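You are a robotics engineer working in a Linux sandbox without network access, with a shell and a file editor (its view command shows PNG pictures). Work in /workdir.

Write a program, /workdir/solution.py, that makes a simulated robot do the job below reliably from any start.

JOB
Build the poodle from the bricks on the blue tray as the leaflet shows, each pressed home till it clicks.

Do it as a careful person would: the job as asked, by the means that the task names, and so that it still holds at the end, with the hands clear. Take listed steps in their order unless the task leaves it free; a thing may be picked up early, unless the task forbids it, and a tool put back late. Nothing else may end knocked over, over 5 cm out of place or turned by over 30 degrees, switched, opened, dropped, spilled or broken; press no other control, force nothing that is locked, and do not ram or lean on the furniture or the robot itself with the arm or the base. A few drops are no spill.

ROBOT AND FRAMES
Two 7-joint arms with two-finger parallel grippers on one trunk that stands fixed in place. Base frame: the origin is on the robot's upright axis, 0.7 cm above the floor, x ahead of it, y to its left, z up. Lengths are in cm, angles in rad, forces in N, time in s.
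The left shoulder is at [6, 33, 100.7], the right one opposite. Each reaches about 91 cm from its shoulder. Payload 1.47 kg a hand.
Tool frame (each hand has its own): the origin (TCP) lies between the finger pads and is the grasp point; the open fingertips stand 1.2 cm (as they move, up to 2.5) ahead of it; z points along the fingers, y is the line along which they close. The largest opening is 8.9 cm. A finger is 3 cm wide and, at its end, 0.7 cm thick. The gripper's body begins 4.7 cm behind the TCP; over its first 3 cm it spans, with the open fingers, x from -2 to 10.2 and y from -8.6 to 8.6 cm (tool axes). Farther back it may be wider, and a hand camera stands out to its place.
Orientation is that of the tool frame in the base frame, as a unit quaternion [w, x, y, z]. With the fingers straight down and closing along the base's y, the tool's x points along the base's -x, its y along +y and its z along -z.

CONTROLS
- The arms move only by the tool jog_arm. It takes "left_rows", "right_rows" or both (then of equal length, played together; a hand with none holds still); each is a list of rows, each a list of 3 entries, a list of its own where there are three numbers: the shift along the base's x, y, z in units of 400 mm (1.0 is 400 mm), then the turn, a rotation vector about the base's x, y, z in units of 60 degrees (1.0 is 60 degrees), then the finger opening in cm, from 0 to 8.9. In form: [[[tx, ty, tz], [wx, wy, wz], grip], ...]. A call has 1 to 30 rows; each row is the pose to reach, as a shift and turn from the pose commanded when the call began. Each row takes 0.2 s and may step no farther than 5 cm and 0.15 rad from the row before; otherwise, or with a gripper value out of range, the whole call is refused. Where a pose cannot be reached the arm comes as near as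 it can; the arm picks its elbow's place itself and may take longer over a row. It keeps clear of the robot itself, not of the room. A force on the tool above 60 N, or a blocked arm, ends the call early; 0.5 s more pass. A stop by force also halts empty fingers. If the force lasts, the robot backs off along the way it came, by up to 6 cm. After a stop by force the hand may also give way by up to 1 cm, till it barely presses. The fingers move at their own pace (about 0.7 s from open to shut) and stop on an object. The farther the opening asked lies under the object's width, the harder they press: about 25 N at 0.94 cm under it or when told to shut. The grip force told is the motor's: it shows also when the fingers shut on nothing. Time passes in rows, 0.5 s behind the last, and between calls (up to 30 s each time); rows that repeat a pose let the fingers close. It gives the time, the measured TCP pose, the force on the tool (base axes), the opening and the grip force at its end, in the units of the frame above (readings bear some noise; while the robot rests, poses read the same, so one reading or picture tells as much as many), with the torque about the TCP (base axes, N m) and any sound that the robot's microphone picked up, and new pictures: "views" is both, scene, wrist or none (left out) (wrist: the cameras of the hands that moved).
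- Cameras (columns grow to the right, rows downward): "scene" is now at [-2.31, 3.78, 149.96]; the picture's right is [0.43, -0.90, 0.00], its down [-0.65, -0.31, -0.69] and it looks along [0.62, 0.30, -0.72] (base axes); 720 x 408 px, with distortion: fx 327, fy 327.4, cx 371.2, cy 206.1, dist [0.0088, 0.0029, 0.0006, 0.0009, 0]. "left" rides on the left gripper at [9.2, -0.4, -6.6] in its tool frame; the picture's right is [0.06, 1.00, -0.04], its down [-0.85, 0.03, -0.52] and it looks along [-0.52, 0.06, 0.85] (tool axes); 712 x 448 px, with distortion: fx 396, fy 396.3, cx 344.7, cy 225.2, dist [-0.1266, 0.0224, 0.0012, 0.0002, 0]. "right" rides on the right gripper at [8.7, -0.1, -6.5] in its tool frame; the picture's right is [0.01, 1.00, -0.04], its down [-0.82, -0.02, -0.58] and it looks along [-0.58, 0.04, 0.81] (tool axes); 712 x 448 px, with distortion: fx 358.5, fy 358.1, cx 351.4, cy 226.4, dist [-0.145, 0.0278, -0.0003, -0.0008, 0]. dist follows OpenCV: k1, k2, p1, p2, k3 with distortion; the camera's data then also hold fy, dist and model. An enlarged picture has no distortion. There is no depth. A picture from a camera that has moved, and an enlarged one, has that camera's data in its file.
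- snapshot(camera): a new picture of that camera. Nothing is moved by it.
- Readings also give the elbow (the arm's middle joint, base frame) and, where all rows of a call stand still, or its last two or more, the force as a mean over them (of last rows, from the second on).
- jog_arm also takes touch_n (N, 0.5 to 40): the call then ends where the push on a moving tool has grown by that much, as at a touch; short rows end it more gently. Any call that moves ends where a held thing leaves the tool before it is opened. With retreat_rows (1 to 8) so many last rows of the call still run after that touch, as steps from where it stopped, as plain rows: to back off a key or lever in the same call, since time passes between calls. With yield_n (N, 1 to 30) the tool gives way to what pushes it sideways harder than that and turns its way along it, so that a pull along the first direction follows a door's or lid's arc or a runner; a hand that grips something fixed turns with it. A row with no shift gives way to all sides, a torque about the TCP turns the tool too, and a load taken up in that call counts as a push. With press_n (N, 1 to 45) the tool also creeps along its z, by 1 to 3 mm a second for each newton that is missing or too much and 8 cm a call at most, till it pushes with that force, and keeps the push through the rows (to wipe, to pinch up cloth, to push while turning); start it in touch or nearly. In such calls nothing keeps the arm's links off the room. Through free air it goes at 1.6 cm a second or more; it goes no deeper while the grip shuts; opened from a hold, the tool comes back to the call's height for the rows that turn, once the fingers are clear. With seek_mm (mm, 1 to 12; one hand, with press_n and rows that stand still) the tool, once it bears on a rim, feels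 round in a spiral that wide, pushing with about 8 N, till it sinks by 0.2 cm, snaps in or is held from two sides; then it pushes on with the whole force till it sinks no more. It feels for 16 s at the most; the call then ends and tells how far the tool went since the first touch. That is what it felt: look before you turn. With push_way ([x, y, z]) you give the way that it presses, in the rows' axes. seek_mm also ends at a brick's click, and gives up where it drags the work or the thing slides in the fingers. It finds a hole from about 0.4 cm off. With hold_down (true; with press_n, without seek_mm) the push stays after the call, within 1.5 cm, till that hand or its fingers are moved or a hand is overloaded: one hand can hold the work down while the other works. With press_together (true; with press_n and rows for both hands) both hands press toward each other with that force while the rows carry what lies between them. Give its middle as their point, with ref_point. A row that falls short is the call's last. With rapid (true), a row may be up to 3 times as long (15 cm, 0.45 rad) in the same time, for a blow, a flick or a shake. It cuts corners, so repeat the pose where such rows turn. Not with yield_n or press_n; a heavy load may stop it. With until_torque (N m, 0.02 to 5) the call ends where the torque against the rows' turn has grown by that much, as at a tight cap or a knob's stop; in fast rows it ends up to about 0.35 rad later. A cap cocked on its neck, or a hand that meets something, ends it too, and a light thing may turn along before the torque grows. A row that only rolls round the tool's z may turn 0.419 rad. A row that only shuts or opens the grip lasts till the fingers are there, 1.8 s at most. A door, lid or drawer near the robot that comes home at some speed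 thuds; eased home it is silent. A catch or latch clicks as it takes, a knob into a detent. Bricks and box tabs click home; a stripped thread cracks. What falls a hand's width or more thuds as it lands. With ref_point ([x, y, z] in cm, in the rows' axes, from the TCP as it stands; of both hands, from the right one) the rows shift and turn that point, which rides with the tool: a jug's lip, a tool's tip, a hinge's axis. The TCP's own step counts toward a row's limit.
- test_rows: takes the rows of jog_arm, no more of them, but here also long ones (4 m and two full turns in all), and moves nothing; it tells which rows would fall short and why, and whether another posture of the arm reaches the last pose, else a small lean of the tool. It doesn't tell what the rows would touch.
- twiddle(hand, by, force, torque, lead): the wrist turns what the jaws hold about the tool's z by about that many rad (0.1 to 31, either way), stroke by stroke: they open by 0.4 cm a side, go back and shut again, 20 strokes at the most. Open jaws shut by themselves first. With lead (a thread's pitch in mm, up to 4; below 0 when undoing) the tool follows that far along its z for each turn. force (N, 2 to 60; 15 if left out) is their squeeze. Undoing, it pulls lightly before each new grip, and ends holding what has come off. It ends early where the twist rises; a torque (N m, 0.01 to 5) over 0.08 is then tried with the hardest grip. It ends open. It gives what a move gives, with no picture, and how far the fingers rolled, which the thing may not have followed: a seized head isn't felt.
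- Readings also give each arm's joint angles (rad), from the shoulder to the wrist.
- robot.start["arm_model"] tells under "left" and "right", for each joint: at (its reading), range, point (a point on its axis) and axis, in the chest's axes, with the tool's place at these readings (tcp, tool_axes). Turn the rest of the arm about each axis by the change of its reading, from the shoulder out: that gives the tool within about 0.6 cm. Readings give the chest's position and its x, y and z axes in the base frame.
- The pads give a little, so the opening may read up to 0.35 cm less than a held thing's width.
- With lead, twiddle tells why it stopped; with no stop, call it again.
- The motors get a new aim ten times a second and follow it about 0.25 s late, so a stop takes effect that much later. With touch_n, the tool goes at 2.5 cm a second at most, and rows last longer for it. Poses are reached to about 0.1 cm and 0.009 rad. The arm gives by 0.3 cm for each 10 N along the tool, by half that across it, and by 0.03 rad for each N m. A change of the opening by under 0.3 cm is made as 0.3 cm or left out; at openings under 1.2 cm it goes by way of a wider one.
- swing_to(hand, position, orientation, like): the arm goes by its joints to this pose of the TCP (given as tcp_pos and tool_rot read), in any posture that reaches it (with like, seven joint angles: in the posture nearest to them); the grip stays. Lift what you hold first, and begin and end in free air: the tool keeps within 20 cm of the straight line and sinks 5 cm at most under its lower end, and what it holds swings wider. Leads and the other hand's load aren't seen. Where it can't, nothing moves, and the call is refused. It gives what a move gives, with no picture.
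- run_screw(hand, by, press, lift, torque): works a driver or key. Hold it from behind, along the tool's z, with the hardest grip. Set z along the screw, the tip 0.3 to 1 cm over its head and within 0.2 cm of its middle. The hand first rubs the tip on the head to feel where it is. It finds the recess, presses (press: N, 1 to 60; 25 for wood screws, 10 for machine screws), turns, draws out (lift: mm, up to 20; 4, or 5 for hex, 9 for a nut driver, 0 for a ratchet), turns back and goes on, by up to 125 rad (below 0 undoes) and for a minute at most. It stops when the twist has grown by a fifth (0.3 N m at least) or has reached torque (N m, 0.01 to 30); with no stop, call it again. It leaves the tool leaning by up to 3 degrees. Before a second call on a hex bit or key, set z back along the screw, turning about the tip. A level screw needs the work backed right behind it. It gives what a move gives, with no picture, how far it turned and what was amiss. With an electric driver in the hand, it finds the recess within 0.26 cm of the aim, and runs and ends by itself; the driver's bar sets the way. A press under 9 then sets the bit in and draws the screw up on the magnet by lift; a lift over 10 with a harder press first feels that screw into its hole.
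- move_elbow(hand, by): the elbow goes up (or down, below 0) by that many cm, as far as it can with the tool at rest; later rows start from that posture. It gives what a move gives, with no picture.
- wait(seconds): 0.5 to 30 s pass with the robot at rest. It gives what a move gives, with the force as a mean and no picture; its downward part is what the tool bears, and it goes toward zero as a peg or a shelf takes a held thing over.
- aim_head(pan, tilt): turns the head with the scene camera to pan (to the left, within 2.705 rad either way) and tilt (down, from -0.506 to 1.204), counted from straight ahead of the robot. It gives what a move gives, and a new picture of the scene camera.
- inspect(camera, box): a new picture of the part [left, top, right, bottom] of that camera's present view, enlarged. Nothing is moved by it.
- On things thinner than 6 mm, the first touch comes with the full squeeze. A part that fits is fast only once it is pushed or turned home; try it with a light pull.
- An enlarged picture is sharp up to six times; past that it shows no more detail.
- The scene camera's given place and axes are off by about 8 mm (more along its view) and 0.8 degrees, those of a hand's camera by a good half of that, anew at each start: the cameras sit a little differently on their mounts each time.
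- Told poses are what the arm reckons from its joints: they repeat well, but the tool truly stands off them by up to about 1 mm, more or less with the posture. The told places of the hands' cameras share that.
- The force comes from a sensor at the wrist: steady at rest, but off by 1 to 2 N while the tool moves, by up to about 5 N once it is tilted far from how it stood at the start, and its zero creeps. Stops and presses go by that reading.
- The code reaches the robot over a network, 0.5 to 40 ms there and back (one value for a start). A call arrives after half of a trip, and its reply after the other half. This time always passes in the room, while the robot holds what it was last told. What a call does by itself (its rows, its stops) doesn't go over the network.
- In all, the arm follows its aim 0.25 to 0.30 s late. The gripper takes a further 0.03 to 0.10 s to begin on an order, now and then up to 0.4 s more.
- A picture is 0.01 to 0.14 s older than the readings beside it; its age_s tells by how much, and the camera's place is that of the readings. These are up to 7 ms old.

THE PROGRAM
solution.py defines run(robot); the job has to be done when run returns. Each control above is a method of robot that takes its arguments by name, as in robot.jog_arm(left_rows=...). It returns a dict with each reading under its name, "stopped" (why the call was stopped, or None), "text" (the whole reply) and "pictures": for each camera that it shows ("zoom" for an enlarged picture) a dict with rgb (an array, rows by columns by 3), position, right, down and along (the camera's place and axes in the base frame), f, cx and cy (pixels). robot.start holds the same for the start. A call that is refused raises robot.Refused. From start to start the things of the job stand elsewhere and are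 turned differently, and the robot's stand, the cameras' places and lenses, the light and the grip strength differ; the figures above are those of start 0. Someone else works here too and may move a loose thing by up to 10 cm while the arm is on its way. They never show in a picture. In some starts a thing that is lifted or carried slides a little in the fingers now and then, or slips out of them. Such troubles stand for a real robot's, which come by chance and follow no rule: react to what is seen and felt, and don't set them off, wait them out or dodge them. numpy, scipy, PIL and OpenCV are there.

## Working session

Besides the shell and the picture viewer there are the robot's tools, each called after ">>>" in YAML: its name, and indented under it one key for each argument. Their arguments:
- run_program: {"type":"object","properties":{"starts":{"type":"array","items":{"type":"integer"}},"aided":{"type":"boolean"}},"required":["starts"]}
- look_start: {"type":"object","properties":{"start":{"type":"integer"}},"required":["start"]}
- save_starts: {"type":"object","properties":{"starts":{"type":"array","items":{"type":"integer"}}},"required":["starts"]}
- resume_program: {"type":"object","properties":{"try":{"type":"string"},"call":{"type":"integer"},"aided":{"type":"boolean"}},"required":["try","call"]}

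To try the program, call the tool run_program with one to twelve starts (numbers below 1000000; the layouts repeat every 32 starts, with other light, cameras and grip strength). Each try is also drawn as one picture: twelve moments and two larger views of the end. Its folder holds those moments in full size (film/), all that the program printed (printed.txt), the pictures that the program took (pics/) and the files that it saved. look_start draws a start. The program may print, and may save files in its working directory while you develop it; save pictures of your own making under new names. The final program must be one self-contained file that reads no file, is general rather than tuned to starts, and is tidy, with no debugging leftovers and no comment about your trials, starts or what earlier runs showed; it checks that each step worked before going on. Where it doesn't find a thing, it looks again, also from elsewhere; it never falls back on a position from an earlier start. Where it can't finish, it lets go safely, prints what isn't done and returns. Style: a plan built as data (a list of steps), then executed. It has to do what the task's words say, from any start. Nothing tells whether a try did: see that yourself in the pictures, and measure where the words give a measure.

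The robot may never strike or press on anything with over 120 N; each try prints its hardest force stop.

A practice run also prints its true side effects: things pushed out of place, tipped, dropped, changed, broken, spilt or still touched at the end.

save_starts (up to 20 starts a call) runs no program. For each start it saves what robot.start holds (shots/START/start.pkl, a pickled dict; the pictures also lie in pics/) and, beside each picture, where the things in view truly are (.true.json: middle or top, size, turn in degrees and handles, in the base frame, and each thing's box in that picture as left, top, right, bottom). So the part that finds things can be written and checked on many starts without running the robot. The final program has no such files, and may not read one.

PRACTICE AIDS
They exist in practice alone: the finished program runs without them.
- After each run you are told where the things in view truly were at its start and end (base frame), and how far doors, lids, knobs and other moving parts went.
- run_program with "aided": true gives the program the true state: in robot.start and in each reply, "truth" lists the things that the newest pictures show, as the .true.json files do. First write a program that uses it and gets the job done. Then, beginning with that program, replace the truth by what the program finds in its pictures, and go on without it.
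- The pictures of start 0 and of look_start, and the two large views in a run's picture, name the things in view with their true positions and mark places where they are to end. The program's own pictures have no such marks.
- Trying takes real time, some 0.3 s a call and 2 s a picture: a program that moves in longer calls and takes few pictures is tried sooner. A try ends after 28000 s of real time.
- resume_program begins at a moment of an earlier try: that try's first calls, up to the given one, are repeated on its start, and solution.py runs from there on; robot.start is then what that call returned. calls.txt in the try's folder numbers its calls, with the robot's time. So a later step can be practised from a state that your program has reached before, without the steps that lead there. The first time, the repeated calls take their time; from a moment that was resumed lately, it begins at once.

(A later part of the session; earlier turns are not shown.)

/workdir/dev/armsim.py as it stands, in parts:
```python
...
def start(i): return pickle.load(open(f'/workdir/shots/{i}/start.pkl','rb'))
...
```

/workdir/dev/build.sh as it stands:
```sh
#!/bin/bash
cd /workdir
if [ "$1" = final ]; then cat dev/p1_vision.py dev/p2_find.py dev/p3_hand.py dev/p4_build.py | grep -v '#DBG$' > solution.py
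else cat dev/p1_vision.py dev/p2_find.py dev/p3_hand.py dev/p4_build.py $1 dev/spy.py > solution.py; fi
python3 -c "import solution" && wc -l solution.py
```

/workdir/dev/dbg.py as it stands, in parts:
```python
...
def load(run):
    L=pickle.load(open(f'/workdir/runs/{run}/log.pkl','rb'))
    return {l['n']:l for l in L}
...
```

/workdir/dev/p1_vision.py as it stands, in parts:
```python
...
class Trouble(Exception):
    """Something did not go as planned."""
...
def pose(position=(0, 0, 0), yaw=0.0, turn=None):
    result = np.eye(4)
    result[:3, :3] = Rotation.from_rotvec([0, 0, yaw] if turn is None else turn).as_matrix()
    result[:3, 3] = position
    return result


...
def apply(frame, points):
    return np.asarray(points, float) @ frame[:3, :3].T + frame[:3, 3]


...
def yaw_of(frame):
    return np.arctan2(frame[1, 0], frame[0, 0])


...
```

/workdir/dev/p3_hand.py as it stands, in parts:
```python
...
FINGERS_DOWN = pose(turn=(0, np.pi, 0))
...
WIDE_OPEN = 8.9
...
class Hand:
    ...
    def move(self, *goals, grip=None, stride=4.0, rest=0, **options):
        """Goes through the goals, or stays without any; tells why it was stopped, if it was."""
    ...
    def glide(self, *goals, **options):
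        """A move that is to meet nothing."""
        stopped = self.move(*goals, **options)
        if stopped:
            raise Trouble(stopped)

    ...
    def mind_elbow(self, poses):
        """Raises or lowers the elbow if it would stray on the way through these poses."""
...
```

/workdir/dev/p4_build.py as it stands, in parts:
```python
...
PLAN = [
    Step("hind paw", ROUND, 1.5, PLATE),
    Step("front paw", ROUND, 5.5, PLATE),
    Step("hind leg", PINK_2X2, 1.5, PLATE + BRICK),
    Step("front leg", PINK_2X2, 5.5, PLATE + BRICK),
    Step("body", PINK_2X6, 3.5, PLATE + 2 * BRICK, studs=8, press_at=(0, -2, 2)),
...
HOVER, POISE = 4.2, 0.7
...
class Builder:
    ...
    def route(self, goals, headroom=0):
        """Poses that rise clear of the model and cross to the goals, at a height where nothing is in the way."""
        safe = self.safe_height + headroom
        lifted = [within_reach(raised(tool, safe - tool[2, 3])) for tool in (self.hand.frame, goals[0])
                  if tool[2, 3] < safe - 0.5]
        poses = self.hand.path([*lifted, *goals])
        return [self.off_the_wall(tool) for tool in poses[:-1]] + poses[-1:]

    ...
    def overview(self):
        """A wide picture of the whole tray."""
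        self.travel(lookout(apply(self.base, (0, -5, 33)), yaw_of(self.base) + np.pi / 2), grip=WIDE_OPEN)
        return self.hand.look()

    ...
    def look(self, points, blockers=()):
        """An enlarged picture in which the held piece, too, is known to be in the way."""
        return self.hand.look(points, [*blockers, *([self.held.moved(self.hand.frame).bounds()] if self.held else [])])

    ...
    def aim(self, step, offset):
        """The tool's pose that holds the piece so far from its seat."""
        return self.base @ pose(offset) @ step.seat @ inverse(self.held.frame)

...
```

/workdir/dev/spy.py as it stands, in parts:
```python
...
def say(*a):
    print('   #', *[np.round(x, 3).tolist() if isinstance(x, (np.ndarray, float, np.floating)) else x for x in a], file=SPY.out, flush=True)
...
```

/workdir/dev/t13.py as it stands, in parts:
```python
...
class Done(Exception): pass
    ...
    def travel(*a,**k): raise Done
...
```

```bash
cd /workdir; dev/tr.sh 018_start68 190 | awk '/===== nose/,0' | cut -c1-190 | tail -70; cat dev/tr.sh; cat dev/exp4.py
```

```text
 # ===== nose
268 358.7 glide d=[-3.53,22.27,-4.95] g=6.0 p [49.62,48.15,104.46] F [-0.3,0.0,0.6] w 5.95 
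 # scan [('black 1x2 tile',[49.6,48.1,90.5])]
 # grasp [0.0,0.0,-2.56,0.0,0.0,90.0] cost 0.143 twist -0.771 over -21.44
270 361.1 glide d=[-0.0,-0.02,-8.69] g=4.1 p [49.66,48.15,95.8] F [-0.4,0.2,0.7] w 4.08 
 # above [-0.01,-0.13,-0.07,0.1,0.0,0.1] 0.892
272 364.2 close_on {'touch_n': 3} d=[-0.0,-0.0,-3.34] g=4.1 p [49.66,48.14,92.99] F [-0.4,-0.1,0.9] w 4.08 ["stopped in row 12
 # stopped short by -0.083
273 365.0 close_on d=[-0.02,-0.01,0.18] g=4.1 p [49.63,48.13,93.21] F [-0.4,0.0,0.4] w 4.08 
274 366.0 close_on d=[0.0,0.0,0.0] g=0.0 p [49.63,48.13,93.21] F [-0.2,-0.1,0.6] w 3.17 
275 366.8 glide d=[0.01,0.0,2.61] g=0.0 p [49.71,48.09,95.84] F [0.0,-0.1,0.8] w 3.17 
276 370.8 glide d=[3.44,-24.83,12.51] g=0.0 p [53.06,23.28,108.31] F [-0.3,0.2,0.4] w 3.17 
 # held [0.11,-0.0,-2.69,-0.2,-0.0,89.9] change [0.0,-0.12,0.0,-0.1,0.0,0.1] 0.733
 # model [53.26,27.52,90.61,0.1,-0.0,-92.2] change [-0.0,-0.04,0.03,0.0,-0.0,0.0] 0.875
279 374.9 glide {'touch_n': 4} d=[-0.02,0.13,-3.46] g=0.0 p [53.1,23.44,104.77] F [-0.3,0.2,0.4] w 3.17 
 # held [0.11,-0.0,-2.69,-0.2,-0.0,89.9] change [0.0,0.0,-0.0,0.0,-0.0,-0.0] 1.0
281 377.8 press_on {'touch_n': 3} d=[0.0,0.19,-0.97] g=0.0 p [53.06,23.57,104.38] F [-0.1,0.1,1.1] w 3.17 ["stopped in row 11
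 # touch [-0.027,-0.038,0.201]
282 379.6 push_down {'press_n': 6.8 d=[-0.06,0.01,0.0] g=0.0 p [53.04,23.58,104.13] F [-0.6,0.1,4.8] w 3.17 ['heard: click']
283 381.2 push_down {'press_n': 2 d=[0.03,-0.01,0.0] g=0.0 p [53.04,23.58,104.13] F [-0.2,0.3,0.9] w 3.17 ['heard: pop']
 # pressed [-0.047,-0.028,-0.049]
284 382.2 let_go d=[0.0,0.0,0.0] g=4.1 p [53.04,23.58,104.13] F [-0.2,0.1,0.7] w 4.13 
285 383.2 let_go d=[-0.0,-0.03,5.0] g=4.1 p [53.05,23.59,109.15] F [-0.2,0.0,0.4] w 4.13 
 # model [53.24,27.58,90.59,0.1,-0.0,-92.5] change [-0.06,-0.03,-0.02,-0.0,-0.0,-0.3] 0.901
 # seated [0.03,-0.02,-0.05,0.0,0.0,0.3] 1.0 0.064
288 386.5 glide d=[-0.05,-0.95,-2.61] g=0.0 p [52.98,22.64,106.46] F [-0.3,0.0,0.7] w 0.0 
289 389.1 tamp {'touch_n': 3} d=[0.01,-0.01,-2.48] g=0.0 p [53.0,22.6,104.55] F [-0.5,0.1,0.5] w 0.0 ['heard: click',"stopped in row 10
290 391.2 push_down {'press_n': 10.4 d=[-0.1,0.02,0.0] g=0.0 p [53.0,22.6,104.51] F [0.1,-0.6,10.3] w 0.0 
 # tamped [0.001,-0.018,-0.022] {'click': 2,'pop': 1}
291 392.8 push_down {'press_n': 2 d=[0.08,-0.02,0.0] g=0.0 p [53.0,22.61,104.53] F [0.0,-0.1,3.2] w 0.0 
292 393.8 tamp d=[0.0,0.0,1.0] g=0.0 p [52.97,22.62,105.52] F [-0.5,0.2,0.6] w 0.0 
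293 395.2 tamp d=[-0.02,0.01,3.0] g=6.0 p [52.99,22.65,108.48] F [-0.4,0.0,0.5] w 6.0 
 # model [53.22,27.6,90.64,0.2,0.1,-92.6] change [-0.02,-0.01,0.05,-0.0,0.1,-0.1] 0.862
295 398.8 glide d=[0.45,9.73,-4.68] g=0.0 p [53.41,32.38,103.82] F [-0.4,0.2,0.6] w 0.0 
296 401.4 tamp {'touch_n': 3} d=[0.0,-0.0,-2.5] g=0.0 p [53.42,32.37,101.79] F [-0.4,-0.2,0.9] w 0.0 ["stopped in row 10
297 403.6 push_down {'press_n': 40 d=[-0.39,0.01,0.0] g=0.0 p [53.36,32.4,101.75] F [-0.1,-1.2,39.0] w 0.0 
 # tamped [-0.068,0.04,-0.077] {'click': 2,'pop': 1}
298 405.2 push_down {'press_n': 2 d=[0.37,-0.0,0.0] g=0.0 p [53.44,32.22,101.78] F [-0.2,1.0,3.2] w 0.0 
299 406.0 tamp d=[0.0,0.0,1.0] g=0.0 p [53.42,32.19,102.65] F [-0.4,0.0,0.4] w 0.0 
300 407.4 tamp d=[-0.01,-0.02,2.94] g=6.0 p [53.4,32.18,105.7] F [-0.4,0.1,0.4] w 6.0 
 # model [53.22,27.44,90.63,0.1,-0.1,-92.6] change [0.16,0.01,-0.01,0.0,-0.2,-0.1] 0.914
302 411.0 glide d=[-0.28,-6.35,2.62] g=0.0 p [53.13,25.75,108.22] F [-0.6,0.2,0.6] w 0.0 
303 413.6 tamp {'touch_n': 3} d=[-0.0,0.02,-2.48] g=0.0 p [53.11,25.83,106.29] F [-0.4,0.0,1.2] w 0.0 ["stopped in row 10
304 415.8 push_down {'press_n': 40 d=[-0.38,0.06,0.0] g=0.0 p [53.05,25.79,106.24] F [-0.5,-1.3,39.2] w 0.0 
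 # tamped [-0.08,-0.049,-0.046] {'click': 2,'pop': 1}
305 417.4 push_down {'press_n': 2 d=[0.37,-0.06,0.0] g=0.0 p [53.19,25.65,106.27] F [-0.5,-0.2,3.2] w 0.0 
306 418.1 tamp d=[0.0,0.0,1.0] g=0.0 p [53.2,25.63,107.22] F [-0.3,0.1,0.4] w 0.0 
307 418.9 tamp d=[0.01,-0.01,2.98] g=6.0 p [53.17,25.62,110.22] F [-0.6,0.0,0.6] w 6.0 
 # model [53.31,27.22,90.63,0.1,0.0,-92.6] change [0.21,0.1,0.0,-0.0,0.1,0.0] 0.904
310 422.1 let_go d=[0.0,0.0,0.0] g=6.9 p [53.17,25.63,110.17] F [-0.5,0.1,0.6] w 6.91 
311 423.1 let_go d=[-0.01,0.0,5.0] g=6.9 p [53.17,25.64,115.2] F [-0.4,0.1,0.2] w 6.91 
312 426.5 glide d=[-4.89,1.77,8.44] g=8.9 p [48.32,27.36,123.63] F [-0.3,-0.1,0.4] w 8.88 
 # model [53.37,27.24,90.59,0.0,0.0,-92.6] change [-0.02,0.06,-0.05,-0.1,-0.1,0.0] 0.85
#!/bin/bash
# compact trace: tr.sh RUN
grep -v -E ' (inspect|snapshot) ' /workdir/runs/$1/trace.txt | sed -E "s/ \(left hand\): the force on the tool changed.*//; s/[a-z_]+\/[a-z_]+\/([a-z_]+)/\1/; s/, 'yield_n.*\]\}//; s/  +/ /g; s/, /,/g" | cut -c1-${2:-200}


_put_on = Builder.put_on
def put_on(b, step):
    hand = b.hand; p = hand.robot.start["left_tcp_pos"]
    if not hasattr(b, 'rng'):
        b.rng = np.random.default_rng(int(abs(p[0]) * 1000) + SEED)
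        b.drops = [] if [round(p[0], 1), round(p[1], 1)] in REAL else [PLAN[i] for i in b.rng.choice(11, 4, replace=False)]
    if step not in b.drops:
        return _put_on(b, step)
    b.drops.remove(step); rng = b.rng; mode = rng.choice(2)
    if mode == 0:
        b.travel(b.aim(step, (rng.normal() * 1.0, rng.normal() * 1.0, HOVER)))
    else:
        origin = hand.position
        tool = tool_pose(at_height(origin[:2] * 0.8 + 0.2 * b.tray.frame[:2, 3], max(b.floor + 8.5, b.safe_height - 2)), bearing(origin) + WRIST_MIDDLE + (1.1 if apply(inverse(b.tray.frame), origin)[0] < 0 else -2.0))
        b.travel(within_reach(tool @ pose(turn=(0, rng.uniform(0.8, 1.1), 0))))
    say('INJECT', step.part, mode)
    hand.move(grip=WIDE_OPEN); b.held = None
    raise Trouble("injected drop")
Builder.put_on = put_on
SEED = 1
REAL = [[41.6, 38.1], [43.4, 45.1]]
```

```bash
cd /workdir; python3 - <<'E'
import json,glob,collections
sizes=collections.defaultdict(set)
for s in range(20):
    names={}
    for f in glob.glob(f'shots/{s}/pics/*.true.json'):
        d=json.load(open(f))
        items=d if isinstance(d,list) else d.get('things',d)
        for it in items:
            names[it['name']]=it
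    for n,it in names.items(): sizes[n].add(tuple(it.get('size',())))
    if s==0: print(list(names.values())[:2])
for n,v in sizes.items(): print(n, sorted(v)[:4], len(v))
E
ls runs | tail -15; ls runs/018_start68; ls shots
```

```text
[{'name': 'white round brick', 'centre': [41.8, 8.0, 90.9], 'size': [3.2, 3.2, 2.3], 'yaw': -72.0, 'tilt': 0, 'foot_top_z': [89.7, 92.1], 'box': [49, 196, 90, 231]}, {'name': 'pink two-by-two brick', 'centre': [55.4, 12.4, 90.9], 'size': [3.2, 3.2, 2.3], 'yaw': -133.0, 'tilt': 0, 'foot_top_z': [89.7, 92.1], 'box': [115, 291, 156, 329]}]
white round brick [(3.2, 3.2, 2.3)] 1
pink two-by-two brick [(3.2, 3.2, 2.3)] 1
pink two-by-six brick [(9.6, 3.2, 2.3)] 1
white two-by-three brick [(4.8, 3.2, 2.3)] 1
teal two-by-two building plate [(3.2, 3.2, 1.1)] 1
pink two-by-three brick [(4.8, 3.2, 2.3)] 1
black one-by-two building tile [(3.2, 1.6, 0.6)] 1
green base plate [(16.0, 6.4, 1.1)] 1
blue play tray [(52.0, 33.5, 1.2)] 1
red ring [(5.3, 5.1, 2.0), (5.4, 5.1, 2.0), (5.4, 5.2, 2.0), (5.5, 5.2, 2.0)] 9
orange ring [(6.5, 6.2, 2.0), (6.6, 6.2, 2.0), (6.6, 6.3, 2.0), (6.7, 6.3, 2.0)] 10
yellow ring [(7.7, 7.3, 2.0), (7.7, 7.4, 2.0), (7.8, 7.4, 2.0), (7.9, 7.5, 2.0)] 9
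green ring [(9.1, 8.6, 2.0), (9.2, 8.7, 2.1), (9.3, 8.8, 2.1), (9.4, 8.9, 2.1)] 6
toy box [(46.4, 9.7, 29.2), (46.9, 9.8, 29.5), (47.5, 10.0, 29.9), (47.8, 10.0, 30.1)] 4
blue ring [(10.4, 9.9, 2.1), (10.6, 10.1, 2.1), (10.8, 10.2, 2.1)] 3
017_start48
017_start50
017_start51
018_start50
018_start64
018_start65
018_start66
018_start67
018_start68
018_start69
018_start70
018_start71
018_start72
018_start73
018_start74
calls.txt
film
film.png
log.pkl
pics
printed.txt
solution.py
trace.txt
0
1
10
11
12
13
14
15
16
17
18
19
2
3
4
5
6
7
8
9
```

View /workdir/runs/018_start68/film.png

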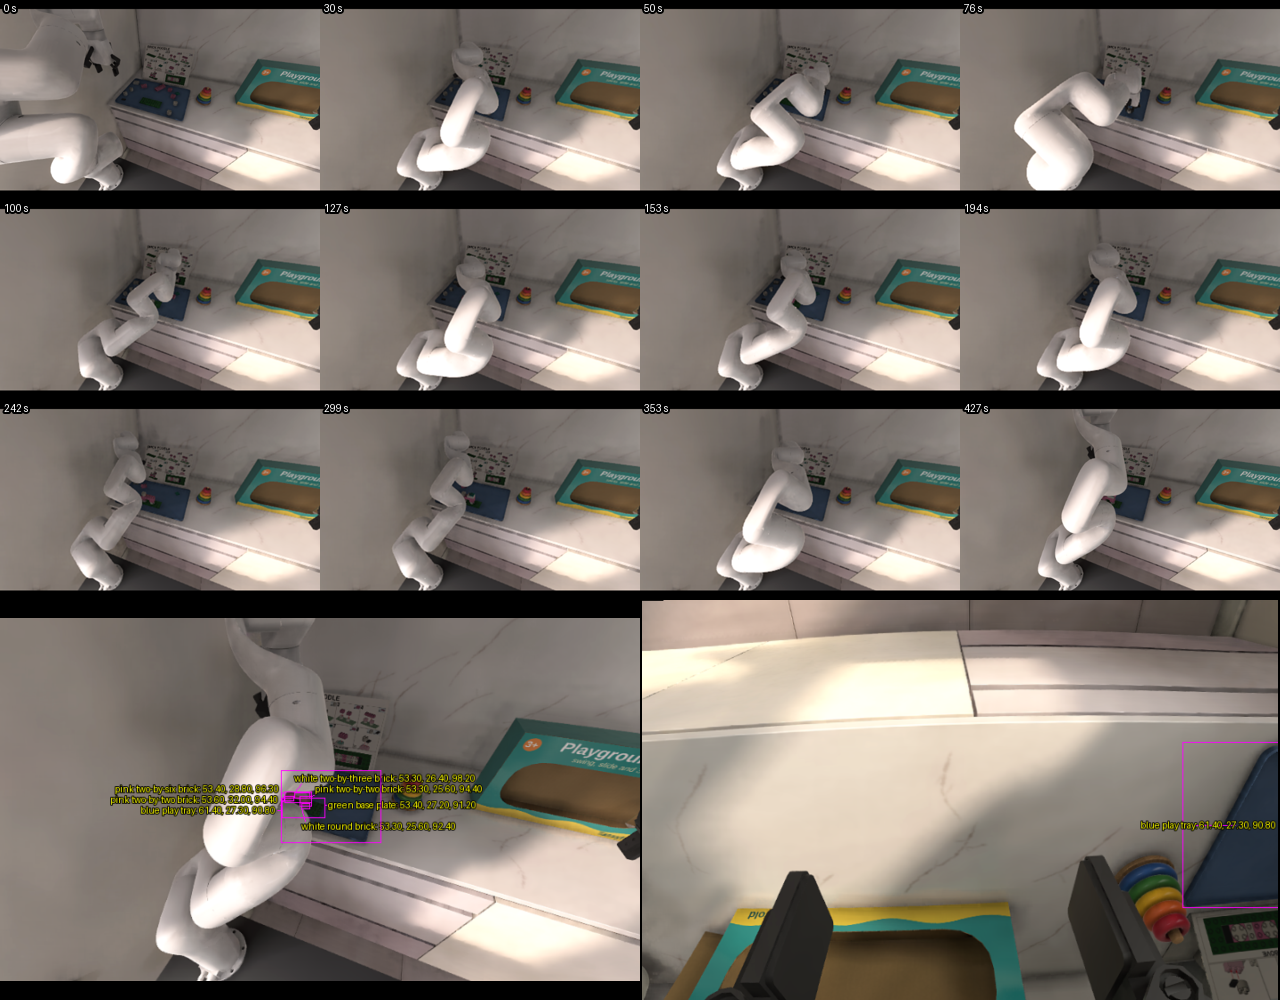

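```bash
cd /workdir; ls runs | head -30; for r in runs/00[1-5]_*; do echo $r $(wc -l < $r/solution.py) $(ls $r/pics | wc -l); done | head -20
```

```text
002_start1
004_start0
004_start1
005_start2
005_start3
005_start39
005_start41
005_start5
006_start0
007_start0
008_start0
009_start0
010_start7
011_start0
011_start1
011_start17
011_start3
012_start0
012_start10
012_start12
012_start17
012_start18
012_start3
012_start8
012_start9
013_start0
013_start12
013_start13
013_start19
013_start2
runs/002_start1 6
runs/004_start0 32 18
runs/004_start1 32 18
runs/005_start2 32 10
runs/005_start3 32 10
runs/005_start39 32 10
runs/005_start41 32 10
runs/005_start5 32 10bash: runs/002_start1/solution.py: No such file or directory
```

```bash
cd /workdir; cat runs/005_start2/solution.py; ls runs/005_start2/pics runs/005_start2; ls runs/018_start70/pics | head -12
```

```text
import numpy as np, cv2, pickle
from scipy.spatial.transform import Rotation as Rot
DOWN=np.diag([-1.,1.,-1.])
def q2R(q): return Rot.from_quat([q[1],q[2],q[3],q[0]]).as_matrix()
class Arm:
    def __init__(s,robot,side):
        s.r=robot; s.side=side
        s.p=np.array(robot.start[side+'_tcp_pos'],float); s.R=q2R(robot.start[side+'_tool_rot']); s.g=8.9
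    def go(s,p,R,g=None,**kw):
        p=np.array(p,float); g=s.g if g is None else g
        d=p-s.p; w=Rot.from_matrix(R@s.R.T).as_rotvec()
        n=int(max(1,np.ceil(np.linalg.norm(d)/4),np.ceil(np.linalg.norm(w)/0.14)))
        rows=[[list(d*k/n/40),list(w*k/n/(np.pi/3)),g] for k in range(1,n+1)]
        r=s.r.jog_arm(**{s.side+'_rows':rows},**kw)
        s.p,s.R,s.g=p,R,g
        return r

def proj(p,X):
    d=np.array(X)-p['position']; x=d@p['right']/(d@p['along']); y=d@p['down']/(d@p['along'])
    k=p.get('dist',[0]*5); r2=x*x+y*y; s=1+k[0]*r2+k[1]*r2*r2
    return p['f']*x*s+p['cx'],p['f']*y*s+p['cy']
def run(robot):
    L=Arm(robot,'left'); Rr=Arm(robot,'right')
    tr=robot.start['truth']
    tr=tr['things'] if isinstance(tr,dict) and 'things' in tr else tr
    b=[t for t in tr if 'base' in t['name']][0]
    c=np.array(b['centre']); a=np.radians(b['yaw']+90)
    Z=Rot.from_euler('z',a).as_matrix()
    Rr.go([30,-35,122],DOWN)
    r=L.go(c+Z@[12,0,27],Z@Rot.from_euler('y',-0.75).as_matrix()@DOWN,views='wrist')
    u,v=proj(r['pictures']['left'],c+Z@[37,0,12])
    r=robot.inspect(camera='left',box=[max(0,u-230),max(0,v-175),u+230,v+175])
runs/005_start2:
calls.txt
film
film.png
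pics
printed.txt
solution.py

runs/005_start2/pics:
000_left.json
000_left.png
000_right.json
000_right.png
000_scene.json
000_scene.png
002_left.json
002_left.png
003_zoom.json
003_zoom.png
000_left.json
000_left.png
000_right.json
000_right.png
000_scene.json
000_scene.png
003_left.json
003_left.png
005_left.json
005_left.png
007_left.json
007_left.png
```

```bash
cd /workdir; cat dev/spy.py; cat > dev/exp5.py <<'E'


_put_on = Builder.put_on
def put_on(b, step):
    hand = b.hand; p = hand.robot.start["left_tcp_pos"]
    if not hasattr(b, 'rng'):
        b.rng = np.random.default_rng(int(abs(p[0]) * 1000) + SEED)
        b.drops = [PLAN[7], PLAN[10], PLAN[b.rng.choice([5, 6, 8, 9])]]
    if step not in b.drops:
        return _put_on(b, step)
    b.drops.remove(step); rng = b.rng
    poses = b.route([b.aim(step, (step.stand_off, 0, HOVER))])
    hand.mind_elbow(poses)
    n = int(rng.integers(max(len(poses) // 3, 1), len(poses) + 1))
    hand.glide(*poses[:n])
    say('INJECT', step.part, n, len(poses))
    hand.move(grip=WIDE_OPEN); b.held = None
    raise Trouble("injected drop")
Builder.put_on = put_on
SEED = 2

_get_ready = Builder.get_ready
def get_ready(b):
    _get_ready(b)
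    heading = yaw_of(b.base) + np.pi / 2
    tool = pose(apply(b.base, (0, 10, 28)), heading) @ pose(turn=(0, -0.75, 0)) @ FINGERS_DOWN
    b.overview()
    b.travel(tool)
    b.hand.look(apply(b.base, [(x, 36, z) for x in (-17, 17) for z in (-1, 26)]))
    say('LEAFLET')
    b.overview()
Builder.get_ready = get_ready
E
dev/build.sh dev/exp5.py
```

```text
import pickle as _pk, sys as _sys, traceback as _tb
class Spy:
    """dev only: logs all calls"""
    def __init__(s, robot):
        s._r = robot; s.start = robot.start; s.Refused = robot.Refused; s.n = 0; s.log = []; s.out = open('trace.txt', 'w')
        s.note('start', {}, robot.start)
    def note(s, name, kw, r):
        pics = {c: dict(p, rgb=cv2.imencode('.png', np.asarray(p['rgb']))[1]) for c, p in r.get('pictures', {}).items() if c in ('left', 'zoom')}
        who = '/'.join([f.name for f in _tb.extract_stack() if f.filename == _tb.extract_stack()[-1].filename and f.name not in ('note', 'call', 'run', 'real_run', 'move', '__init__')][-3:])
        s.log.append(dict(n=s.n, name=name, who=who, kw=kw, r=dict(r, pictures=pics)))
        k = {a: (np.round(b, 2).tolist() if not isinstance(b, str) else b) for a, b in kw.items() if 'rows' not in a and a not in ('box', 'camera')}
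        rows = kw.get('left_rows')
        extra = [l for l in r['text'].split('\n') if not l.startswith(('right', 'chest', 'head', 'left_', 'left joints', 't:', 'left mean'))] if name != 'inspect' else ''
        print(s.n, r.get('t'), who, name if name != 'jog_arm' else '', k or '', ('d=%s g=%.1f' % ((np.array(rows[-1][0]) * 40).round(2).tolist(), rows[-1][2])) if rows else '',
              *([] if name in ('inspect', 'snapshot', 'test_rows') else ['p', r.get('left_tcp_pos'), 'F', r.get('left_wrist_force'), 'w', r.get('left_gripper_width')]), *(['el', np.round(r['left_elbow']).astype(int).tolist()] if name in ('move_elbow','swing_to') or who.endswith('travel') else []), extra or '', file=s.out, flush=True)
    def __getattr__(s, name):
        def call(**kw):
            r = getattr(s._r, name)(**kw); s.n += 1; s.note(name, kw, r); return r
        return call
def say(*a):
    print('   #', *[np.round(x, 3).tolist() if isinstance(x, (np.ndarray, float, np.floating)) else x for x in a], file=SPY.out, flush=True)
def six(T): return np.r_[T[:3,3].round(2), np.degrees(turn_of(T)).round(1)]
real_run = run
def run(robot):
    global SPY
    SPY = Spy(robot)
    try: real_run(SPY)
    finally: _pk.dump(SPY.log, open('log.pkl', 'wb'))
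1681 solution.py
```

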